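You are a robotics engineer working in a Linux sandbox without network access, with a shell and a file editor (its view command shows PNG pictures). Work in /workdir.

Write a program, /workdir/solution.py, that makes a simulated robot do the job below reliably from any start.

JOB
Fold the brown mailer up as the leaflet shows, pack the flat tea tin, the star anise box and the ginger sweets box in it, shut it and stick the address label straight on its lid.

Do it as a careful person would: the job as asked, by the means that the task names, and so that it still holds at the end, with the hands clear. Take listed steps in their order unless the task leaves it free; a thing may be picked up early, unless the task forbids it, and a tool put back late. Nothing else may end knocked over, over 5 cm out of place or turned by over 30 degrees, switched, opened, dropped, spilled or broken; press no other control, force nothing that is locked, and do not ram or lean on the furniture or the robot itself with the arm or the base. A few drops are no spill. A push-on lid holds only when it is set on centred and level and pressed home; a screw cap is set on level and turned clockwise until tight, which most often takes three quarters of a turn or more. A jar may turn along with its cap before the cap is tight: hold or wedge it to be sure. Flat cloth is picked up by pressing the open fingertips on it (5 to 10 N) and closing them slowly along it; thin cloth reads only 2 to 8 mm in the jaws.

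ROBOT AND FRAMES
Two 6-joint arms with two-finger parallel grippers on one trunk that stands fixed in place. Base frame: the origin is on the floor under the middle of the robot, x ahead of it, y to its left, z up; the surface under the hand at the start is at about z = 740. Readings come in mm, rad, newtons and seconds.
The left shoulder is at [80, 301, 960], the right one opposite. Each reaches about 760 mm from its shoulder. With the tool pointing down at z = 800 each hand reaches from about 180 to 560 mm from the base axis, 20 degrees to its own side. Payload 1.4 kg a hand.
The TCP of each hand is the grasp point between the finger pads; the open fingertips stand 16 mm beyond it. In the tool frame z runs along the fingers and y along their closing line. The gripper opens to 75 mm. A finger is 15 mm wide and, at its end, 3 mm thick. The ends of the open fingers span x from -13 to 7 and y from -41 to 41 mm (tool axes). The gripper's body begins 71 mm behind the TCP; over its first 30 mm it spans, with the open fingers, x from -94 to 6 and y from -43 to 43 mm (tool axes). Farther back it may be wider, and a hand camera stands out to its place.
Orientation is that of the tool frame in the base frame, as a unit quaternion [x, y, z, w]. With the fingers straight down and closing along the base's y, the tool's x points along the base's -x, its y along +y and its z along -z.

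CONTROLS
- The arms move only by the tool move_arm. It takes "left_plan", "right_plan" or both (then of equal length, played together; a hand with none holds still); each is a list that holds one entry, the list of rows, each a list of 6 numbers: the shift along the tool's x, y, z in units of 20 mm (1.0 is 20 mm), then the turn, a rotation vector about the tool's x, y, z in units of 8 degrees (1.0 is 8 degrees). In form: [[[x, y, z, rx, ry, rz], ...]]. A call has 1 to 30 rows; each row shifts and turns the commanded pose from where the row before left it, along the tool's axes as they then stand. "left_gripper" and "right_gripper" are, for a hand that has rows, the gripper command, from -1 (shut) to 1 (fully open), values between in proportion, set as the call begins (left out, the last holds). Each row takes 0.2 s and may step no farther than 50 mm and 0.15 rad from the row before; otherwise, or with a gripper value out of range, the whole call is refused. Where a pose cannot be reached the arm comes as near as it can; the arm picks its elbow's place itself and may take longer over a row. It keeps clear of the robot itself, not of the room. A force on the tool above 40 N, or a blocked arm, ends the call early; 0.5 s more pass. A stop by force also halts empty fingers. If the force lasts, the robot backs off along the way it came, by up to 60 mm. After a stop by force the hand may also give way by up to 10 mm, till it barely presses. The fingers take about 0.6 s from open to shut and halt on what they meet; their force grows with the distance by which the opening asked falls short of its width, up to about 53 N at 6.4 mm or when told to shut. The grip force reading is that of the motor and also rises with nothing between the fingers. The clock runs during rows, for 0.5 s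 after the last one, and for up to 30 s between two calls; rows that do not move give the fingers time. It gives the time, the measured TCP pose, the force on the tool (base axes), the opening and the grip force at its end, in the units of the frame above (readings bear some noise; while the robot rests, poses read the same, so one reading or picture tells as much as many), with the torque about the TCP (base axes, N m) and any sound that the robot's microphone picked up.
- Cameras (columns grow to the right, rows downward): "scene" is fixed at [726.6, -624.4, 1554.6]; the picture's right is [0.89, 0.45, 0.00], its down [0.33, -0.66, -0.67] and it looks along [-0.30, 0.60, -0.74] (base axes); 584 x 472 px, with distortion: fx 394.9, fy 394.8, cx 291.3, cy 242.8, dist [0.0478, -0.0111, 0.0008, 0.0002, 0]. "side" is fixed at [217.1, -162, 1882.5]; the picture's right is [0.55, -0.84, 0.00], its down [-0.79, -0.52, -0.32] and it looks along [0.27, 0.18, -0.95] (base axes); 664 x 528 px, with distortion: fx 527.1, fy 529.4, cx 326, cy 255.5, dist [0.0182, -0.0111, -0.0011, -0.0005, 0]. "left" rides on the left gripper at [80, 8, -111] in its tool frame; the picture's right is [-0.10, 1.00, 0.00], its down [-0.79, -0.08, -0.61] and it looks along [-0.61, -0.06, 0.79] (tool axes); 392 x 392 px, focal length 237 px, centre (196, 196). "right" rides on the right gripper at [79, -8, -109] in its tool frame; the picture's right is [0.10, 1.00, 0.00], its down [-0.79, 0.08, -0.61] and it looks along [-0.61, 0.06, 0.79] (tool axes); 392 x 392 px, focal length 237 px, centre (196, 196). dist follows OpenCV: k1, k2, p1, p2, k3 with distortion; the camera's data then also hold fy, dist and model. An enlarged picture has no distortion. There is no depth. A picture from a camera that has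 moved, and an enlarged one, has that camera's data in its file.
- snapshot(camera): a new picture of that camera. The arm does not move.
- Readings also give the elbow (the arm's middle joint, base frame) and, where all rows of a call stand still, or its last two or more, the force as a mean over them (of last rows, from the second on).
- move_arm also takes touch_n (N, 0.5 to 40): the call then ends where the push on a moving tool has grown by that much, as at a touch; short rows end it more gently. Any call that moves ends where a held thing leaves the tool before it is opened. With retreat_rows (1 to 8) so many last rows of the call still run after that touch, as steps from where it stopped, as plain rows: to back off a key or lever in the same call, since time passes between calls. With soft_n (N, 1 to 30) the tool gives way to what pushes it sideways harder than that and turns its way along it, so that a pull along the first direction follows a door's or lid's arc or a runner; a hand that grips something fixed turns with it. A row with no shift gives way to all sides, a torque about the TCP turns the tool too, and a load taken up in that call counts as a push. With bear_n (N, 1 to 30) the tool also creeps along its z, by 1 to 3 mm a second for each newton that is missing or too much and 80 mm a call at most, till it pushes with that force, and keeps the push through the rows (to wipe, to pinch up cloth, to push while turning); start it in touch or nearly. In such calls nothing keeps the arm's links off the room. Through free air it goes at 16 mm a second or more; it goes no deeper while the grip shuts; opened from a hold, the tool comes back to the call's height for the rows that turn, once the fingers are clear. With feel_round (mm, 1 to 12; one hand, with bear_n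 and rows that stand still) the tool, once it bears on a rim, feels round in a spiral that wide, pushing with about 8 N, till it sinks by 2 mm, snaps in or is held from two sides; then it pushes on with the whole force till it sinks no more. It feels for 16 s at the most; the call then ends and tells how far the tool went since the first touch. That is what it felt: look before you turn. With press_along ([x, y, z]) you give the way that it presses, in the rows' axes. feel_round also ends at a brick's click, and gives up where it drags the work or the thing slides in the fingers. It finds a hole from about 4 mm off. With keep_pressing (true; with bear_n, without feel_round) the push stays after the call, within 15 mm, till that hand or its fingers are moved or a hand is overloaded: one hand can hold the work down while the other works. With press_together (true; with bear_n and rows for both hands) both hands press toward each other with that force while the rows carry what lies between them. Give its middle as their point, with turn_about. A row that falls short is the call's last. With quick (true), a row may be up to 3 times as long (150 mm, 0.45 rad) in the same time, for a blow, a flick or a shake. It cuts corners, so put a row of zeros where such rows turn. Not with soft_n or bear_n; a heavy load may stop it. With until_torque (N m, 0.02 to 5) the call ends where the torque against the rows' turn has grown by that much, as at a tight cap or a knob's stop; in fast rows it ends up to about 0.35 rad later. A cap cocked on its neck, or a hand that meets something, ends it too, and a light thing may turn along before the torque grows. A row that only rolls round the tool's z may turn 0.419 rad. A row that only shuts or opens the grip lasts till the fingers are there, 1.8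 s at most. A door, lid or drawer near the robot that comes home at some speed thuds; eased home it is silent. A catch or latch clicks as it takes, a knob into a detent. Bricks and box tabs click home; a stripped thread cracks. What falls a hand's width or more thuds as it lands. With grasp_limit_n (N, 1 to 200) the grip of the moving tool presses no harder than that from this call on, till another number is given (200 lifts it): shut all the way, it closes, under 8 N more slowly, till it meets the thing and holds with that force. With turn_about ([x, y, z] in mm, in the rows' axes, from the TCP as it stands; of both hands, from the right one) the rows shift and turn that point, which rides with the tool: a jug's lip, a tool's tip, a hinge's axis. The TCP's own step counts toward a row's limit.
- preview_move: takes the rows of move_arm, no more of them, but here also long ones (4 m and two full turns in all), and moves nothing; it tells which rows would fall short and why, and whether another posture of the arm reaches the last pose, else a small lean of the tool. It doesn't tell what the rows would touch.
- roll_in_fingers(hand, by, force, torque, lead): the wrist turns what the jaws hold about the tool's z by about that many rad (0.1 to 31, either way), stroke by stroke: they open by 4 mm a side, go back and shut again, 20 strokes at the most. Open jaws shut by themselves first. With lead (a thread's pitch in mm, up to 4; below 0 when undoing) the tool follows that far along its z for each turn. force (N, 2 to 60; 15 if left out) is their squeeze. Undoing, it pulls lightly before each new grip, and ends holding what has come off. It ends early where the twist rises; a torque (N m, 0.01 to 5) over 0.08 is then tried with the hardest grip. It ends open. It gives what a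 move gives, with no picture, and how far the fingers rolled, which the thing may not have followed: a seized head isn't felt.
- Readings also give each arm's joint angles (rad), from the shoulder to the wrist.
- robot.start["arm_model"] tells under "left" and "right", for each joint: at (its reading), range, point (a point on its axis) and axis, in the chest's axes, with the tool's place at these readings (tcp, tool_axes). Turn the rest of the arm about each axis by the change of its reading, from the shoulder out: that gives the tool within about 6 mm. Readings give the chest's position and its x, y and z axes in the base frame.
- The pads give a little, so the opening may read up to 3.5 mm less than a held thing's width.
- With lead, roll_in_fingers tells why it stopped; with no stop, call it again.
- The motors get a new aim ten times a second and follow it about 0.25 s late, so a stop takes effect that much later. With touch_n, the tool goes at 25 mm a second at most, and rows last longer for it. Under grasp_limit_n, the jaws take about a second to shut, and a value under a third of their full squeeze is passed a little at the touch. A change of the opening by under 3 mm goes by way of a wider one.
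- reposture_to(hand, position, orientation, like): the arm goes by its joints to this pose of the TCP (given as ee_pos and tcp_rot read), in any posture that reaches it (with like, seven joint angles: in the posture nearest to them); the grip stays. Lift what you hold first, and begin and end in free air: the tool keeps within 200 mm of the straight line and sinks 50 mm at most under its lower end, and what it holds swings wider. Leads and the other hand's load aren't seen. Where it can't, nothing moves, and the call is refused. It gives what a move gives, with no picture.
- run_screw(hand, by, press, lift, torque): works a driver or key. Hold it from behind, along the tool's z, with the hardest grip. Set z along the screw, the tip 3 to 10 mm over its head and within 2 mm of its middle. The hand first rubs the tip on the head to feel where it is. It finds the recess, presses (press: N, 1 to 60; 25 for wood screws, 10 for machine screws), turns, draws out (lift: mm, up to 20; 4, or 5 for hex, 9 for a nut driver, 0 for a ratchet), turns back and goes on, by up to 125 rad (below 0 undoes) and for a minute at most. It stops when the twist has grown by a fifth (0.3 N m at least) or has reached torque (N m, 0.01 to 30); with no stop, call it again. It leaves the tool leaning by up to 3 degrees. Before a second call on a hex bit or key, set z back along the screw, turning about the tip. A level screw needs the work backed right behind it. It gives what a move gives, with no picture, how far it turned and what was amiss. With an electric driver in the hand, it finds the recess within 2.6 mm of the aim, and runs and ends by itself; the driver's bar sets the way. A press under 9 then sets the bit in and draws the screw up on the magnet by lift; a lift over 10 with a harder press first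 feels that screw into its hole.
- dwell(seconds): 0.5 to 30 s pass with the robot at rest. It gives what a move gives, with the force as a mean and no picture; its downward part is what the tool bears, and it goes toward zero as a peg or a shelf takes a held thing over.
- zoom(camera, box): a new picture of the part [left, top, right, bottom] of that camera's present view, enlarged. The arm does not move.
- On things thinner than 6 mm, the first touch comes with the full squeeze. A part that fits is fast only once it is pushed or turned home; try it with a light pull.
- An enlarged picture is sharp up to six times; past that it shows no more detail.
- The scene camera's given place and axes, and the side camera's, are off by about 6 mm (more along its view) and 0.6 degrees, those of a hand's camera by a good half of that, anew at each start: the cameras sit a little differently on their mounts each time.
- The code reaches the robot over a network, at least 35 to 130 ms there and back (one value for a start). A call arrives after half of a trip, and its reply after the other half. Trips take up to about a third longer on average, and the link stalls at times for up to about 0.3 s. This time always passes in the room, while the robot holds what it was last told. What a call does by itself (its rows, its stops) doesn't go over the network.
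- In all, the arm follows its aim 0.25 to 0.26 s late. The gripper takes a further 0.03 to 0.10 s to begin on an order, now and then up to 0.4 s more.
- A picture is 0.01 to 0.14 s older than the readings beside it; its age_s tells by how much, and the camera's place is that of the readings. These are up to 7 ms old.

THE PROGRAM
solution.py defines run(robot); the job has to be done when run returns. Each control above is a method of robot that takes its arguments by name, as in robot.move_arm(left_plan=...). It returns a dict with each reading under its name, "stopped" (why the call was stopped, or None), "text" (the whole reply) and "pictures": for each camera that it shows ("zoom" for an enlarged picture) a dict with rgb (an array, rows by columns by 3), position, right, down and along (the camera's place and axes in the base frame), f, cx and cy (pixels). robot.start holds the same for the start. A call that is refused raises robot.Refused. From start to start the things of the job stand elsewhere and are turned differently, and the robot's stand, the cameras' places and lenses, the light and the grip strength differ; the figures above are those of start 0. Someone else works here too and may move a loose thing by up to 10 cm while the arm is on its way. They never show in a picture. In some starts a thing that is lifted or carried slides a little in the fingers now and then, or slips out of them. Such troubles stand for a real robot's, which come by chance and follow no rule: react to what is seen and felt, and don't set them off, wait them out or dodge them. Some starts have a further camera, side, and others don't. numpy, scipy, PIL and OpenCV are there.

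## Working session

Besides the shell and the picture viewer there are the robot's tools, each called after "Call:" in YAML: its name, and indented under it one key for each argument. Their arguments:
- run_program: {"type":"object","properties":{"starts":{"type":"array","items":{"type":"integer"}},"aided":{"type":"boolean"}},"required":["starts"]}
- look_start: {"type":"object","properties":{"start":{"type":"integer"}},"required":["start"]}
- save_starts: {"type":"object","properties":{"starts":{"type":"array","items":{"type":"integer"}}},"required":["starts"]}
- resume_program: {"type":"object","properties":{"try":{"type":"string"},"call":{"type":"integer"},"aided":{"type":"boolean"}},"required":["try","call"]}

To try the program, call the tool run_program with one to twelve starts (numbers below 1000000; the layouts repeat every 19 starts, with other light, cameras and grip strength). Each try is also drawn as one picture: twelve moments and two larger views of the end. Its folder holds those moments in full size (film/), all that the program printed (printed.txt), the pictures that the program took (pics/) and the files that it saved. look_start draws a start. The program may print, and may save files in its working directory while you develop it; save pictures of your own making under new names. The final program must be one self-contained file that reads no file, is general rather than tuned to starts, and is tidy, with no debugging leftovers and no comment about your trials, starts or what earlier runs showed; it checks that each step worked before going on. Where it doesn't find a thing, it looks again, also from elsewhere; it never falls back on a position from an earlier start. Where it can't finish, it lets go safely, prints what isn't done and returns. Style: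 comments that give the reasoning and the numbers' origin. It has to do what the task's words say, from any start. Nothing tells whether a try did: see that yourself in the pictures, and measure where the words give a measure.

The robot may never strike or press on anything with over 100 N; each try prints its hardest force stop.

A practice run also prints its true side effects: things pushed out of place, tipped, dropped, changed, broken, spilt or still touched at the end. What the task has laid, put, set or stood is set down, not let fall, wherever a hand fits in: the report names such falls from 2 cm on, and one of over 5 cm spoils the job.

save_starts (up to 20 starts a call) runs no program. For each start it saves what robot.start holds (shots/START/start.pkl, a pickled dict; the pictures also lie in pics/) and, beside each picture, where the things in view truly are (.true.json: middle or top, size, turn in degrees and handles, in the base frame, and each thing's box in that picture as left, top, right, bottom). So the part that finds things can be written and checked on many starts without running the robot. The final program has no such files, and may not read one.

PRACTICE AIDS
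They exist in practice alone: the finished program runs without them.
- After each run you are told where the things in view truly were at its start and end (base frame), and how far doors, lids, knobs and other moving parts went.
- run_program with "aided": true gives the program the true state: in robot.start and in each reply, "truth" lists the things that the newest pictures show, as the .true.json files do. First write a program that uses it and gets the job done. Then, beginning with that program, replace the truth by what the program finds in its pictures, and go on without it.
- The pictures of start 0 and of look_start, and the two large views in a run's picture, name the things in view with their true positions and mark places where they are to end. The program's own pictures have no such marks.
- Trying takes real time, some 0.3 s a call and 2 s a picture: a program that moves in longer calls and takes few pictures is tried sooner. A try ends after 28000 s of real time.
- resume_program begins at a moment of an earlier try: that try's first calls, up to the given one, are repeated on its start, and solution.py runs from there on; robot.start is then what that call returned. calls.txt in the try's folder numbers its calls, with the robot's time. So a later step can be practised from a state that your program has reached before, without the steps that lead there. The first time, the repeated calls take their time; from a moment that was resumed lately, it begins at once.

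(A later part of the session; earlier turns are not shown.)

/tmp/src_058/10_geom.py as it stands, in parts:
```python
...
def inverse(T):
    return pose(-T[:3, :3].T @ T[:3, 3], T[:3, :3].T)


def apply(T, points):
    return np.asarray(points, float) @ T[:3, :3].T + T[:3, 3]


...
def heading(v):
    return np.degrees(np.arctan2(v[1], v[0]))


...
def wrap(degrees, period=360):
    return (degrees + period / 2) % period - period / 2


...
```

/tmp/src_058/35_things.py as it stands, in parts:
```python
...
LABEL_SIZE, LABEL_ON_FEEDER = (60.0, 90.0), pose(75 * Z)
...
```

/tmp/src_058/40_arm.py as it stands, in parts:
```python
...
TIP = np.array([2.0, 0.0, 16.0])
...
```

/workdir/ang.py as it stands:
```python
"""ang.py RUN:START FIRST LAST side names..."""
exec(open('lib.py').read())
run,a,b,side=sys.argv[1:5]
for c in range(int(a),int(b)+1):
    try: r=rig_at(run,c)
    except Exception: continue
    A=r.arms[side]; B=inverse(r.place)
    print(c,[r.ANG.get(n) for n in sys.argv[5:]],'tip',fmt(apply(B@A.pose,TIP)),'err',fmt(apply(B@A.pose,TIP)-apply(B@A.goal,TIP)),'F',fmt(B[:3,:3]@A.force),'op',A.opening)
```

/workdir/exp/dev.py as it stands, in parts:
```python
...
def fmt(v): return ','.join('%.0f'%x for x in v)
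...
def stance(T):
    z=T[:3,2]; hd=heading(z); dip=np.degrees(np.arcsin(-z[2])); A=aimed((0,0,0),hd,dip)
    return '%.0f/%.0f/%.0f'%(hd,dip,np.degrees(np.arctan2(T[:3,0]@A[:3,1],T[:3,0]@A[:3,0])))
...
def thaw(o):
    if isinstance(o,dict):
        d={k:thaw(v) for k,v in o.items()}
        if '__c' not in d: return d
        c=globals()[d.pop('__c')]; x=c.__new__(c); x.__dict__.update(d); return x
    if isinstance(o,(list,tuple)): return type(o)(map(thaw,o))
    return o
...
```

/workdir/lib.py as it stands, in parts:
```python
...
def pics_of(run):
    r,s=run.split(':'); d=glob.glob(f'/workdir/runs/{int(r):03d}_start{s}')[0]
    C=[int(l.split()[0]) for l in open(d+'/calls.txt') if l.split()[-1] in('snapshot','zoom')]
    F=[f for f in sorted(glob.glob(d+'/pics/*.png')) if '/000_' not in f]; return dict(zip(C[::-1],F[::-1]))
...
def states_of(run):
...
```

```bash
cd /workdir && python3 ang.py 60:94 311 318 left back; python3 hist.py 60:94 'brown mailer$' 308 320;  cat src/60_hands.py src/20_mailer.py
```

```text
311 [43.7] tip -87,216,127 err 0,0,0 F -2,7,-2 op 0.0
312 [43.7] tip -63,214,123 err -1,-0,-1 F -1,1,-1 op 0.0
313 [43.7] tip -65,-20,149 err 0,2,4 F 0,1,2 op 0.0
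314 [140.4] tip -64,10,36 err 8,10,18 F -1,4,8 op 0.0
315 [142.0] tip -64,8,35 err 8,9,17 F 1,1,7 op 0.0
316 [142.0] tip -84,104,206 err -0,0,1 F 2,-7,-0 op 0.0
317 [82.1] tip -164,-110,246 err -0,2,3 F -0,2,3 op 0.0
#308 429,111,742,-85,0,0 L 302,274,1000 R 459,-26,770 
#314 423,112,741,-83,0,0 L 435,188,785 R 403,-39,752 (prev seen #313)
#316 416,113,742,-81,0,0 L 524,217,955 R 402,-39,752 (prev seen #315)


# ---------------------------------------------------------------- what the hands do to the card

def springs_back_to(angle):
    """Where a crease comes to rest after it was held at this angle for CREEP seconds; its first 12 degrees are elastic."""
    return 0.66 * (angle - 12)


CREEP = 8.0
OUTER, INNER = -1, 1


def touch_poses(frame, panel, spot, face, gap=0.0):
    """For each stance, the pose at which the shut fingers touch one face of a panel, their tips over spot.

    Where the fingers cross the panel's edge and touch with their side, the tips stand off the face; that costs.
    """
    prism = Prism(np.eye(4), PANELS[panel][3], 0, CARD)
    skin = (FINGER_SKIN - TIP) @ np.swapaxes(frame[:3, :3].T @ STANCES, 1, 2)
    over = ((skin[..., :2] + spot) @ prism.normals.T - prism.offsets).max(2) < 0
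    heights = np.where(over, -face * skin[..., 2], -9)
    stand_off, contact = heights.max(1), skin[np.arange(len(skin)), heights.argmax(1)]
    tips = apply(frame, (*spot, CARD / 2) + np.outer(face * (CARD / 2 + stand_off + gap), Z))
    sunk = np.maximum(TABLE_Z - tips[:, 2] - (STANCES[:, 2] @ (FINGER_SKIN - TIP).T).min(1), 0)
    cost = (stand_off / 16) ** 2 + np.sum((contact[:, :2] / 45) ** 2, 1) + (sunk / 2) ** 2
    return pose(tips + np.outer(sunk, Z) - STANCES @ TIP, STANCES), cost


def drawn_back(T, distance):
    """Along the middle of the fingers' taper, so that they stay within the room they took up."""
    return T @ pose(distance * unit((-0.36, 0, -1)))


def cheapest_way(costs):
    """One stance for each station, such that their costs and the turning between them are least."""
    total, came_from = costs[0], []
    for cost in costs[1:]:
        ways = total[NEIGHBOURS] + 0.12 * (APART > 0) + (APART / 40) ** 2
        came_from.append(NEIGHBOURS[np.arange(len(total)), ways.argmin(1)])
        total = ways.min(1) + cost
    way = [int(total.argmin())]
    for links in came_from[::-1]:
        way.append(links[way[-1]])
    return way[::-1]


class Hands(Scout):
    def press_pose(self, side, panel, spots, states=(), lean=35.0):
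        """Where to press a panel on the table, leaning away from the other hand and clear of the mailer in all states."""
        frame = self.place @ folded(self.angles)[panel]
        poses, cost = map(np.concatenate, zip(*[touch_poses(frame, panel, spot, INNER) for spot in spots]))
        wish = toward(-100 if side == "right" else 100, 90 - lean)
        cost += 6 * (1 - poses[:, :3, :3] @ unit((-0.36, 0, -1)) @ wish)
        worst = np.zeros(len(cost))
        for k, state in enumerate([(self.place, self.angles), *states[::-2]]):
            keep = np.argsort(cost + worst)[:500 if k > 1 else 2500]
            poses, cost = poses[keep], cost[keep]
            worst = np.maximum(worst[keep], strain(self.arms[side], poses, 0, self.obstacles(side, *state), (panel, "table")))
        best = np.argmin(cost + worst)
        self.checked(side, [(cost + worst)[best]], f"hold the {panel} down")
        return poses[best]

    def hold(self, side, panel, spots, states=(), force=15.0, lean=35.0):
        self.let_go(side)
        self.press(side, self.press_pose(side, panel, spots, states, lean), force)

    def press(self, side, T, force):
        self.travel(side, self.clear_of(side, T), opening=0)
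        self.go(side, pose(4 * Z) @ T, T, pressing(side, T, -force * Z), step=7, swing=3)
        self.holding[side] = 0, [0 * Z, 4 * Z, (self.clear_of(side, T) - T)[:3, 3]]

    def stroke(self, side, spots, states, face=OUTER, start=None):
        """A pose for each state (place, angles) at which the shut fingers touch the card at that state's spot."""
        stations = []
        for k, (spot, (place, angles)) in enumerate(zip(spots, states)):
            panel = panel_at(spot)
            poses, cost = touch_poses(place @ folded(angles)[panel], panel, spot, face, gap=0 if k else 3.0)
            cost[cost < 9] += strain(self.arms[side], poses[cost < 9], 0, self.obstacles(side, place, angles), (panel, "table"))
            cost[cost >= 9] *= 1.5
            cost[cost < 9] += np.maximum(12 - self.room_behind(side, poses[cost < 9]), 0) / 3
            stations.append((poses, cost))
        if start is not None:
            stations[0] = np.tile(start, (len(STANCES), 1, 1)), 30 * np.sum((STANCES - start[:3, :3]) ** 2, (1, 2))
        way = cheapest_way([cost for _, cost in stations])
        path = [poses[i] for (poses, _), i in zip(stations, way)]
        note("path", path, side, states, [cost[i] for (_, cost), i in zip(stations, way)])
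        self.checked(side, [cost[i] for (_, cost), i in zip(stations, way)], f"fold the {panel}")
        return path

    def room_behind(self, side, poses):
        """How near the arm comes to the loose things when it draws back from these poses."""
        middles, radii = arm_balls(side, drawn_back(poses, 25), 0)
        return np.min([(o.distance(middles) - radii).min(-1) for o in self.loose_things().values()], 0)

    def approach(self, side, T):
        self.travel(side, self.clear_of(side, T), opening=0)
        self.go(side, T, step=8)

    def clear_of(self, side, T):
        return next((A for A in (drawn_back(T, d) for d in (25, 18, 12, 6)) if self.arms[side].joints(A)[1] > 2), T)

    def sweep(self, side, spots, states, push, back_to=0, face=OUTER, wait=CREEP, start=None):
        """Push the card through its states, wait, and ease it back to the state back_to.

        The last of the spots holds for all further states; push is the force needed at first and at the end.
        """
        spots = spots + spots[-1:] * len(states)
        path = self.stroke(side, spots, states, face, start)
        if start is None:
            self.approach(side, path[0])
        note("under", side)
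        aims = [pressing(side, T, -face * force * (place @ folded(angles)[panel_at(spot)])[:3, 2])
                for T, spot, (place, angles), force in zip(path, spots, states, np.linspace(*push, len(path)))]
        if not self.go(side, *aims[1:], step=10, swing=5):
            # Something is in the way: go back from where the hand was stopped.
            path, back_to, wait = path[:1 + np.argmin([gap(T, self.arms[side].pose)[0] for T in path])], 0, 0
        note("swept", side)
        if wait:
            self.call("dwell", seconds=wait)
        self.go(side, *path[back_to:][::-1], self.clear_of(side, path[back_to]), step=16)

    def pry_wing(self, side, s, overtravel):
        """Lift a wing off the table by the friction of one fingertip against its cut edge, till the crease takes a set."""
        def path(skew, dip, finger, press):
            pointing = toward(90 + s * 90 + skew, -dip)
            edge = finger * np.cross(pointing, Z)
            arc = [(8, 76), (-0.4, 70)] + [(a, 60.3 - press * (1 - a / 110)) for a in range(0, 46, 5)]
            return [self.place @ hand((s * (81.4 + r * np.cos(np.radians(a))), 197, 1 + r * np.sin(np.radians(a))),
                                      pointing, edge, 24, finger) for a, r in arc]

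        obstacles = self.obstacles(side)
        choices = [(skew, dip, finger) for skew in range(-30, 31, 6) for dip in (30, 35, 40) for finger in (1, -1)]
        costs = [strain(self.arms[side], np.array(path(*c, overtravel))[::2], 24, obstacles, obstacles).max()
                 + (c[0] / 22) ** 2 + ((c[1] - 33) / 9) ** 2 for c in choices]
        self.checked(side, [min(costs)], "lift a wing")
        note("pry", choices[int(np.argmin(costs))])
        way = path(*choices[int(np.argmin(costs))], overtravel)
        self.travel(side, way[0], opening=24)
        self.go(side, way[1], way[2], step=4)
        note("push", side)
        self.go(side, *way[3:], *6 * way[-1:], step=6)
        note("up", side)
        self.go(side, way[-1] @ pose(-35 * Z), step=12)

    def drag(self, goal):
        """One stroke of sliding the flat blank to a place, under the fingertips of both hands."""
        tracks, ends, aims, places = {}, {}, {}, [blend(self.place, goal, t) for t in np.linspace(0, 1, 11)]
        for side, s in SIGN.items():
            wish = apply(inverse(places[5]), (410, min(goal[1, 3], 110) - s * 125, TABLE_Z))[:2]
            # Pressing down farther than 460 mm from its base, the arm is nearly straight and can't push on.
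            far = np.max([np.linalg.norm(PRESS_SPOTS - apply(inverse(place), ARM_BASE[side])[:2], axis=1) for place in places], 0)
            spot = PRESS_SPOTS[np.argmin(np.linalg.norm(PRESS_SPOTS - wish, axis=1) + 2 * np.maximum(far - 460, 0))]
            tracks[side] = np.array([apply(place, (*spot, CARD + 1)) for place in places])
        # The blank pivots about the finger that moves less. That one presses lightly, or it would brake the turn.
        lengths = {side: np.linalg.norm(tips[-1] - tips[0]) + 1 for side, tips in tracks.items()}
        loads = {side: 4 + 9 * (lengths[side] / max(lengths.values())) ** 2 for side in SIDES}
        for side, tips in tracks.items():
            # A fingertip that runs ahead of its wrist digs in and jams, so the wrist leads a little.
            ahead = unit(tips[-1] - tips[0] + 1e-3 * X)
            T = self.best(side, pose(tips[::5] - (STANCES @ TIP)[:, None], STANCES[:, None]), 0, "slide the blank", [*PANELS, "table"],
                          30 * STANCES @ unit(WRIST_TO_TCP + TIP) @ unit(Z + 0.1 * ahead), [(place, self.angles) for place in places[::5]])[0]
            self.press(side, T, loads[side])
            ends[side] = pose(tips[1:] - tips[0]) @ self.arms[side].pose
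            aims[side] = [pressing(side, T, loads[side] * (ahead / 3 - Z)) for T in ends[side]]
        unhindered = self.move(aims, step=12)
        # The soft wrists trail behind: make up for that, then take the side load off again.
        for _ in range(3):
            lags = {side: (apply(ends[side][-1], TIP) - apply(arm.pose, TIP)) * (1, 1, 0) for side, arm in self.arms.items()}
            note("lag", lags)
            if unhindered and max(map(np.linalg.norm, lags.values())) > 3:
                unhindered = self.move({side: [pose(lags[side]) @ arm.goal] for side, arm in self.arms.items()}, step=6)
        self.move({side: [pressing(side, arm.pose, -loads[side] * Z)] for side, arm in self.arms.items()})
        for side in SIDES:
            self.let_go(side)
        self.place = goal
        self.look()


# ---------------------------------------------------------------- the mailer
# Its frame: the origin lies on the table under the middle of the floor panel, x runs to the right wall,
# y to the back wall. Outlines and creases are measured on an enlarged picture of the flat blank.

TABLE_Z = 740.0
CARD = 2.8


def both_halves(half):
    return half + [(-x, y) for x, y in half[::-1] if x]


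def cut_blank():
    """Each panel by name: its parent, a point on its crease, the crease's axis and its outline."""
    panels = {
        "floor": (None, None, None, both_halves([(93.3, -59.1), (93.3, 59.1)])),
        "front": ("floor", (0, -59.1), -X, both_halves(
            [(0, -117), (5.5, -118.5), (9.5, -122.5), (11, -127.9), (90.5, -127.9), (90.5, -59.1)])),
        "back": ("floor", (0, 59.1), X, both_halves([(90.5, 59.1), (90.5, 128.3)])),
        "lid": ("back", (0, 128.3), X, both_halves([(82.7, 128.3), (82.7, 242.8)])),
        "flap": ("lid", (0, 242.8), X, both_halves(
            [(77.3, 242.8), (77.3, 283.5), (75.6, 291.9), (70.9, 299.1), (63.7, 303.8), (55.3, 305.5)])),
    }
    ear = [(90.5, 62.3), (141, 62.3), (144.5, 65.7), (144.5, 110.2), (120, 123.9), (90.5, 126)]
    for s, side in ((1, "right"), (-1, "left")):
        for name, parent, crease, outline in (
                ("front ear", "front", 90.0, [(x, -y) for x, y in ear[::-1]]),
                ("back ear", "back", 90.0, ear),
                ("wall", "floor", 93.3, [(93.3, -60.5), (162.5, -60.5), (162.5, 60.5), (93.3, 60.5)]),
                ("rim", side + " wall", 162.5, [(162.5, -56.5), (169.1, -56.3), (169.1, 56.3), (162.5, 56.5)]),
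                ("liner", side + " rim", 169.1, [(169.1, -56.3), (235.7, -53.7), (235.7, 53.7), (169.1, 56.3)]),
                ("wing", "lid", 81.4, [(82.7, 130.6), (92, 132), (102, 136), (112, 142.5), (121.5, 151.5),
                                       (131, 163), (141.7, 179.5), (141.7, 215.3), (82.7, 236.3)])):
            panels[side + " " + name] = (parent, (s * crease, 0), -s * Y, [(s * x, y) for x, y in outline[::s]])
    return panels


PANELS = cut_blank()


def folded(angles):
    """For each panel the move from its place in the flat blank to its place at these crease angles."""
    moves = {"floor": np.eye(4)}
    for name, (parent, crease, axis, _) in PANELS.items():
        if parent:
            moves[name] = moves[parent] @ turn(axis, angles.get(name, 0.0), (*crease, CARD / 2))
    return moves


def depth_in(panel, spot):
    return cv2.pointPolygonTest(np.array(PANELS[panel][3], np.float32), (float(spot[0]), float(spot[1])), True)


def panel_at(spot):
    return max(PANELS, key=lambda name: depth_in(name, spot))


def panel_rims(spacing):
    """Points along all the panels' outlines in the flat blank, their outward normals and their panels' numbers."""
    rims = []
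    for k, (*_, outline) in enumerate(PANELS.values()):
        corners = np.c_[outline, np.zeros(len(outline))]
        for a, b in zip(corners, np.roll(corners, -1, 0)):
            n = int(round(np.linalg.norm(b - a) / spacing))
            rims += [(a + (i + 0.5) / n * (b - a), unit(np.cross(b - a, Z)), k) for i in range(n)]
    return [np.array(column) for column in zip(*rims)]


def cut_edges():
    """Points along the flat blank's cut edge, on its upper face, and their outward normals."""
    points, normals, _ = panel_rims(4.0)
    free = np.array([max(depth_in(name, p + d * n) for name in PANELS for d in (1, 8)) < 0 for p, n in zip(points, normals)])
    at_tab = (abs(points[:, 0]) > 235) & (abs(abs(points[:, 1]) - 31) < 14)
    return points[free & ~at_tab] + CARD * Z, normals[free & ~at_tab]


BLANK_EDGE = cut_edges()
PRESS_SPOTS = np.array([(x, y) for name in PANELS for x in range(-225, 226, 15) for y in range(-120, 300, 15)
                        if depth_in(name, (x, y)) > 16], float)
```

```bash
cd /workdir && cat > /tmp/q.py <<'E'
exec(open('/workdir/lib.py').read())
P=pics_of('60:84'); print({k:v[-14:] for k,v in P.items() if 538<k<560})
for n,S in states_of('60:84'):
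    if 539<=n<=547:
        r=S['last_reply']; s=thaw(S); L=s['things']['feeder']@LABEL_ON_FEEDER; a=s['arms']['right']; T=inverse(L)@a.pose
        print(n,r['time'],'tip',fmt(apply(T,TIP)),stance(T),'y',T[:3,1].round(2),'op',r['right_opening'],r['right_grip_force'],r['right_force'],[ (t['centre'],t['yaw'],t['tilt']) for t in r.get('truth',[]) if t['name'] in('address label',)])
ks=sorted(k for k,v in P.items() if 538<k<560 and 'right' in v)
cv2.imwrite('/tmp/v.png',np.hstack([cv2.resize(cv2.imread(P[k]),(700,700)) for k in ks[:2]]))
E
python3 /tmp/q.py; cat src/35_things.py
```

```text
{557: '/613_right.png', 554: 's/610_left.png', 552: 's/608_left.png', 549: 's/604_zoom.png', 548: 's/603_zoom.png', 547: 's/602_left.png', 540: '/595_right.png'}
539 1288.1 tip -6,-6,97 97/85/179 y [-1.  -0.1 -0. ] op 0.0 39.6 [-6.8, 1.3, -2.5] [([445.0, -363.0, 815.0], -108.0, 0)]
541 1294.6 tip 1,-48,7 79/40/83 y [ 0.  -0.6 -0.8] op 31.8 0.1 [-1.8, -1.4, 1.9] [([445.0, -363.0, 815.0], -108.0, 0)]
542 1296.1 tip 2,-25,6 79/40/83 y [-0.  -0.7 -0.8] op 31.8 0.0 [-3.0, 1.2, 2.1] [([445.0, -363.0, 816.0], -108.0, 0)]
543 1297.1 tip 0,-22,16 80/39/84 y [-0.  -0.6 -0.8] op 24.1 0.1 [1.5, 0.9, -4.0] [([450.0, -363.0, 822.0], -108.0, 11)]
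544 1298.5 tip -1,-25,15 80/40/83 y [ 0.  -0.6 -0.8] op 8.1 0.1 [2.0, -0.1, -0.6] [([452.0, -364.0, 826.0], -108.0, 10)]
545 1299.9 tip 0,-27,14 80/39/84 y [-0.  -0.6 -0.8] op 0.0 44.0 [3.2, 0.8, -3.6] [([460.0, -400.0, 816.0], -162.0, 2)]
546 1303.5 tip 1,-7,87 79/39/83 y [-0.  -0.6 -0.8] op 0.0 43.2 [-0.6, 0.3, -2.8] [([460.0, -400.0, 816.0], -162.0, 2)]


# ---------------------------------------------------------------- finding things by their outlines

class Look:
    """How a thing shows: points on its upper rim, their outward normals, how deep its sides go, and a test of
    the tones just inside and just outside the rim. The thing's frame lies on the table."""

    def __init__(self, points, normals, depth, test, size, period=360):
        self.points, self.normals, self.depth, self.test = points, normals, depth, test
        self.size, self.period = size, period
        self.per_mm = np.degrees(1 / np.linalg.norm(points[:, :2], axis=1).mean())

    def rim(self, view):
        return self.points, self.normals

    def match(self, view, spots, yaw, z, width, shares, most):
        """For each spot, how much of the rim passes the test when sampled at these shares of a width to either side."""
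        points, normals = self.rim(view)
        R, stride = spin(2, np.radians(yaw)), 1 + len(points) // most
        rim, normals = points[::stride] @ R.T + np.c_[spots, np.full(len(spots), z)][:, None], normals[::stride] @ R.T
        # A side that faces the camera is part of the thing's outline down to its foot.
        rim[..., 2] -= self.depth * (np.einsum("ijk,jk->ij", view.camera[:3, 3] - rim, normals) > 0)
        pixels = view.project(rim)
        across = view.project(rim + width * normals) - pixels
        # Colours bleed over some three pixels.
        across *= np.maximum(1, 3 / (np.hypot(across[..., :1], across[..., 1:]) + 1e-9))
        return np.mean([np.nan_to_num(self.test(view.tones_at(pixels - s * across), view.tones_at(pixels + s * across))).mean(1)
                        for s in shares], 0)

    def refine(self, views, x, y, yaw, z=TABLE_Z):
        """Climb to the best match. Returns its pose, and the share of the rim that each view shows there."""
        around = np.array([(i, j) for i in range(-2, 3) for j in range(-2, 3)])
        for step in np.geomspace(self.size / 3, 0.3, 7):
            spots, yaws = (x, y) + step * around, yaw + step * self.per_mm * np.arange(-2, 3)
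            shares = np.array([[self.match(view, spots, a, z, 2.5 * step, (0.3, 0.65, 1), 120) for a in yaws] for view in views])
            i, j = np.unravel_index(shares.sum(0).argmax(), shares.shape[1:])
            (x, y), yaw = spots[j], yaws[i]
        return level_pose(x, y, z, yaw), shares[:, i, j]

    def seek(self, views, low, high, yaws=None, z=TABLE_Z):
        """Search a stretch of the table, and refine the three likeliest places."""
        spots = np.stack(np.meshgrid(*(np.arange(a, b + 1, self.size) for a, b in zip(low, high))), -1).reshape(-1, 2)
        yaws = np.arange(*(yaws or (0, self.period)), self.size * self.per_mm)
        # A first pass at three turns thins the spots out.
        for tried, keep in ((yaws[len(yaws) // 6::len(yaws) // 3], 500), (yaws, None)):
            shares = np.array([sum(self.match(view, spots, a, z, self.size, [0.7], 40) for view in views) for a in tried])
            order = np.argsort(-shares.max(0))[:keep]
            spots, shares = spots[order], shares[:, order]
        found = []
        for _ in range(3):
            i, j = np.unravel_index(shares.argmax(), shares.shape)
            found.append(self.refine(views, *spots[j], yaws[i], z))
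            shares[np.ix_(abs(wrap(yaws - yaws[i], self.period)) < 40, np.linalg.norm(spots - spots[j], axis=1) < 3 * self.size)] = 0
        return max(found, key=lambda f: f[1].sum())


def rectangle(width, length, T, spacing=6.0):
    """Points along a rectangle that lies round the origin of T, and their outward normals."""
    sides = [(s * a / 2 * n + t * b * np.cross(Z, n), s * n) for n, a, b in ((X, width, length), (Y, length, width))
             for s in (1, -1) for t in np.linspace(-0.42, 0.42, int(b / spacing))]
    points, normals = map(np.array, zip(*sides))
    return apply(T, points), normals @ T[:3, :3].T


def card_edge(inner, outer):
    return ramp(inner[1] - outer[1], 0.3, 0.65) * ramp(abs(inner[2] - 0.06), 0.2, 0.12)


def feeder_edge(inner, outer):
    return ramp(inner[0] - outer[0], 0.1, 0.7) * ramp(abs(inner[1] - 0.13), 0.3, 0.2) * ramp(np.hypot(outer[1], 2 * outer[2]), 0.5, 0.35)


def paper_edge(inner, outer):
    return ramp(inner[0] - outer[0], 0.05, 0.25) * ramp(abs(inner[1] - 0.15), 0.27, 0.17) * ramp(abs(outer[1] - inner[1]), 0.06, 0.16)


def leaflet_edge(inner, outer):
    return ramp(inner[1] - outer[1], 0.08, 0.22) * ramp(inner[1], 0.42, 0.32) * ramp(inner[0] - outer[0], -0.1, 0.25)


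def colour_edge(hue, vivid):
    """A test for the rim of a thing of this hue (degrees from warm toward green) that lies at least this far from grey.

    Sheen and overexposure bleach a top and turn its hue by up to 17 degrees.
    """
    def strength(tone):
        u, v = tone[1] - 0.13, 2.5 * tone[2]
        return ramp(np.hypot(u, v), 0.45 * vivid, vivid) * ramp(abs(np.degrees(np.arctan2(v, u)) - hue), 27, 17)

    return lambda inner, outer: np.maximum(strength(inner) - strength(outer), 0)


# Width, length and height. A good's frame lies under the middle of its base, with y along its length.
GOODS = {"star anise box": np.array([46.0, 75.0, 16.0]), "ginger sweets box": np.array([48.0, 80.0, 16.0]),
         "flat tea tin": np.array([52.0, 85.0, 17.0])}
GOOD_COLOURS = {"star anise box": (-45, 0.85), "ginger sweets box": (48, 0.9), "flat tea tin": (98, 0.5)}
# The label's frame lies at its middle, with y toward the end that still sticks to the feeder.
LABEL_SIZE, LABEL_ON_FEEDER = (60.0, 90.0), pose(75 * Z)
# The leaflet's frame lies at the middle of its lower edge, with y toward its back.
LEAFLET_SHEET = turn(X, 61) @ pose(151 * Y)

LOOKS = {"blank": Look(*BLANK_EDGE, 0, card_edge, 22),
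         "feeder": Look(*rectangle(*LABEL_SIZE, LABEL_ON_FEEDER), 0, feeder_edge, 10),
         "label": Look(*rectangle(*LABEL_SIZE, np.eye(4)), 0, paper_edge, 8),
         "leaflet": Look(*rectangle(420, 302, LEAFLET_SHEET, 15), 0, leaflet_edge, 20),
         **{name: Look(*rectangle(w, n, pose(h * Z)), h, colour_edge(*GOOD_COLOURS[name]), 9, 180) for name, (w, n, h) in GOODS.items()}}
```

View /tmp/v.png

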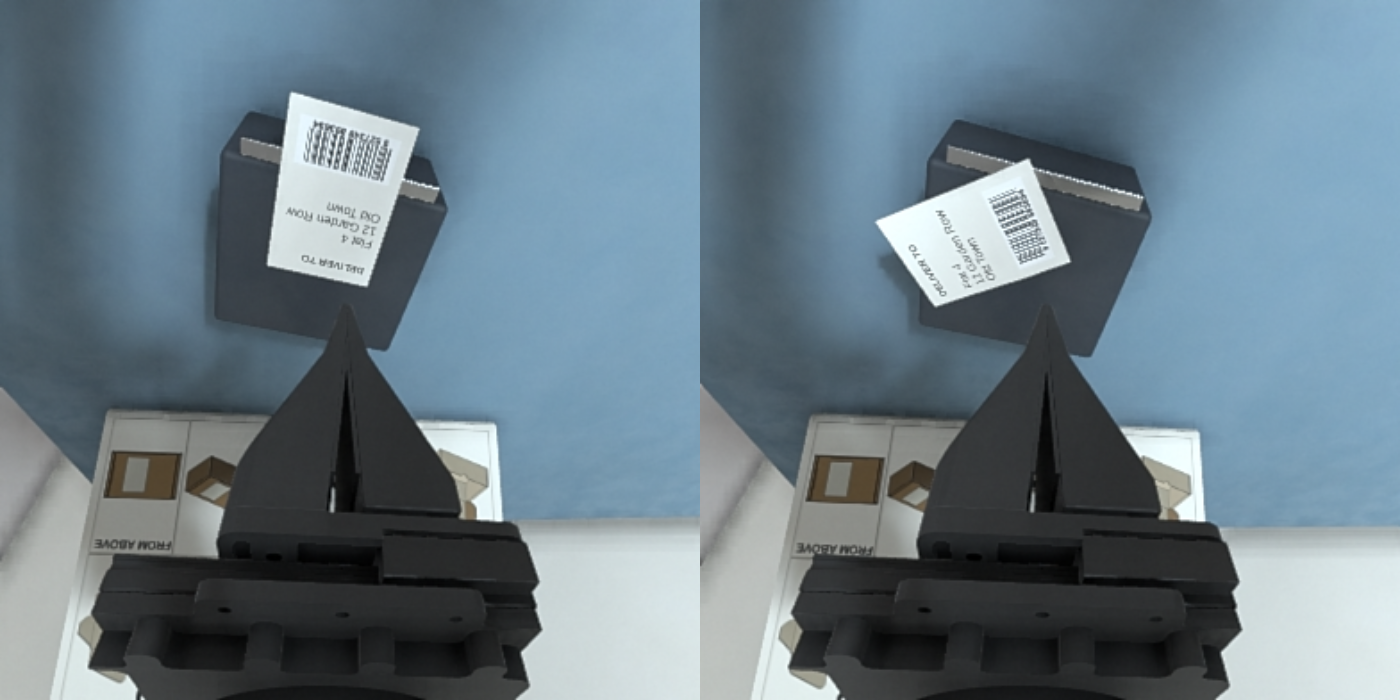

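```bash
cd /workdir && cat > /tmp/lb.py <<'E'
import sys
exec(open('/workdir/lib.py').read())
for run in sys.argv[1:]:
  for d in sorted(glob.glob('/workdir/runs/%03d_start*'%int(run))):
    try: L=[l for l in open(d+'/log.txt') if ' label: ' in l]
    except: continue
    if not L: continue
    c=int(L[0].split()[0][1:]); out=''
    for n,S in states_of(run+':'+d.split('start')[1]):
        if c-4<=n<=c:
            r=S['last_reply']; s=thaw(S); F=inverse(s['offset'])@s['things']['feeder']@LABEL_ON_FEEDER; a=s['arms']['right']; T=inverse(s['things']['feeder']@LABEL_ON_FEEDER)@a.pose
            t=[t for t in r.get('truth',[]) if t['name']=='address label']
            if n==c-4: out+=stance(T)+' '
            out+=f" | {fmt(apply(T,TIP)[1:])} L "+(f"{fmt(apply(inverse(F),t[0]['centre']))} y{wrap(t[0]['yaw']-heading(F[:3,0])):.0f} t{t[0]['tilt']}" if t else '-')
    print(run,d.split('start')[1],out,r['right_opening'])
E
python3 /tmp/lb.py 58 59 60
```

```text
58 43 90/66/90  | -26,-2 L 1,-1,0 y0 t0 | -18,14 L 1,4,11 y0 t0 | -22,17 L 1,5,16 y0 t24 | -23,19 L 1,3,18 y0 t16 | -1,91 L 2,8,67 y0 t67 0.2
58 47 124/43/-65  | -24,1 L 0,-1,1 y0 t0 | -20,13 L 1,1,9 y0 t0 | -25,14 L 0,4,12 y0 t0 | -29,11 L -0,2,12 y0 t0 | -8,86 L 1,10,61 y0 t53 0.3
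58 57 90/40/90  | -20,5 L 1,1,2 y-1 t1 | -19,13 L 2,1,8 y-1 t10 | -24,13 L 2,3,11 y-1 t15 | -26,12 L 2,1,12 y-1 t7 | -5,85 L -1,12,64 y-1 t46 0.2
58 58 109/65/108  | -25,-5 L 1,1,0 y1 t0 | -12,16 L 2,18,9 y1 t9 | -18,18 L 2,19,12 y1 t17 | -17,20 L 2,17,14 y-0 t0 | 1,90 L 3,16,56 y-0 t67 0.3
58 61 90/66/90  | -26,-3 L 2,0,0 y-0 t0 | -21,13 L 2,3,10 y-0 t0 | -20,17 L 2,8,14 y-0 t0 | -23,17 L 2,8,14 y-0 t2 | 1,92 L 2,14,62 y-0 t67 0.2
58 64 70/38/77  | -22,3 L -0,1,0 y0 t0 | -19,14 L -0,2,8 y0 t0 | -26,13 L -1,3,10 y0 t0 | -27,13 L 1,4,11 y-1 t3 | -5,85 L 3,16,63 y0 t45 0.4
58 68 90/40/90  | -23,3 L 0,19,-31 y-5 t78 | -21,15 L 0,19,-31 y-5 t78 | -25,14 L 0,19,-31 y-5 t78 | -28,12 L 0,19,-31 y-5 t78 | -6,85 L 0,19,-31 y-5 t78 0.0
58 70 56/61/60  | -25,-4 L -0,-0,0 y0 t0 | -19,12 L 0,4,11 y0 t0 | -21,15 L 1,7,13 y0 t0 | -22,16 L 1,8,14 y0 t0 | -1,89 L 0,11,59 y0 t67 0.3
58 72 90/41/90  | -23,5 L 0,0,1 y-0 t0 | -23,12 L 1,1,6 y-0 t0 | -24,15 L 1,2,11 y-0 t16 | -26,14 L 1,1,13 y-0 t10 | -5,88 L 2,13,66 y-0 t46 0.2
58 73 121/36/-71  | -24,5 L 1,0,3 y0 t12 | -22,14 L 1,0,8 y0 t11 | -26,15 L 0,2,12 y0 t17 | -28,14 L 1,0,12 y-1 t9 | -7,85 L 1,11,65 y-1 t46 0.3
59 88 55/61/59  | -27,-1 L 0,0,0 y-0 t0 | -27,13 L 0,3,7 y-0 t0 | -26,18 L -0,6,12 y-0 t0 | -25,20 L -0,9,14 y-0 t1 | -4,92 L -0,9,59 y1 t67 0.3
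59 93 90/40/90  | -22,6 L 1,-0,2 y-0 t1 | -21,14 L 2,1,7 y-0 t1 | -25,15 L 1,2,11 y-0 t16 | -28,13 L 1,0,12 y-0 t10 | -7,86 L -1,11,65 y-0 t46 0.1
59 94 90/40/90  | -25,5 L 0,-0,0 y0 t0 | -26,10 L 1,-0,5 y0 t0 | -27,13 L 0,2,9 y0 t0 | -28,13 L 1,3,11 y0 t2 | -7,86 L -0,14,63 y0 t46 0.3
60 76 90/40/90  | -26,4 L -0,-0,0 y-0 t0 | -22,13 L 0,1,7 y-0 t0 | -26,13 L 0,3,10 y-0 t0 | -28,11 L 0,3,10 y-0 t0 | -8,85 L -2,12,62 y-0 t46 0.2
60 78 90/40/90  | -24,5 L 0,-1,1 y0 t0 | -25,11 L 1,0,6 y0 t0 | -27,14 L 1,2,9 y0 t0 | -28,13 L 1,2,10 y0 t1 | -8,85 L 1,14,61 y0 t46 0.3
60 79 109/64/107  | -25,-4 L 1,-1,0 y-1 t0 | -13,15 L 1,15,10 y-1 t13 | -19,18 L 1,16,12 y-3 t14 | -13,22 L 2,20,15 y-2 t5 | -1,91 L 1,14,58 y-1 t67 0.3
60 82 120/36/-71  | -25,4 L -0,-1,0 y-0 t0 | -24,13 L -0,-1,6 y-0 t0 | -26,13 L 0,1,10 y-0 t0 | -29,12 L -1,2,10 y1 t1 | -7,85 L 1,12,61 y-0 t46 0.3
60 83 69/38/77  | -25,5 L -1,1,0 y-0 t0 | -23,15 L -0,2,7 y-0 t0 | -28,13 L -1,3,9 y-0 t0 | -29,13 L -0,4,11 y-0 t2 | -8,87 L 2,15,63 y-0 t46 0.3
60 84 79/40/83  | -25,6 L 0,0,1 y-0 t0 | -22,16 L -1,5,7 y-0 t11 | -25,15 L -1,7,11 y-0 t10 | -27,14 L 31,26,1 y-54 t2 | -7,87 L 31,26,1 y-54 t2 0.0
60 86 90/40/90  | -25,4 L 1,-1,0 y-1 t0 | -25,11 L 1,0,5 y-1 t0 | -27,14 L 1,2,10 y-1 t0 | -28,13 L 1,2,10 y-1 t1 | -7,86 L 2,14,63 y-1 t46 0.2
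60 87 89/41/89  | -24,5 L 0,1,1 y-0 t2 | -22,15 L -0,5,7 y-1 t9 | -26,15 L 1,6,10 y-0 t12 | -28,15 L 1,4,11 y-0 t6 | -6,87 L 0,17,62 y-0 t45 0.4
60 90 121/36/-71  | -26,5 L 1,-0,0 y0 t0 | -26,12 L -0,0,5 y0 t0 | -27,13 L 0,2,10 y0 t0 | -29,12 L -1,3,10 y1 t1 | -7,85 L 2,14,61 y0 t46 0.3
60 95 90/40/90  | -26,6 L 0,-0,0 y-1 t0 | -27,12 L 1,0,4 y-1 t0 | -27,14 L 1,2,9 y-1 t0 | -29,12 L 0,3,10 y-1 t0 | -7,85 L -1,14,60 y-1 t46 0.0
60 96 109/65/108  | -25,-5 L 1,0,0 y1 t0 | -11,16 L 2,16,11 y-0 t15 | -17,19 L 1,13,16 y-0 t18 | -21,18 L 0,9,16 y-0 t10 | -0,90 L -1,10,64 y-0 t67 0.5
```

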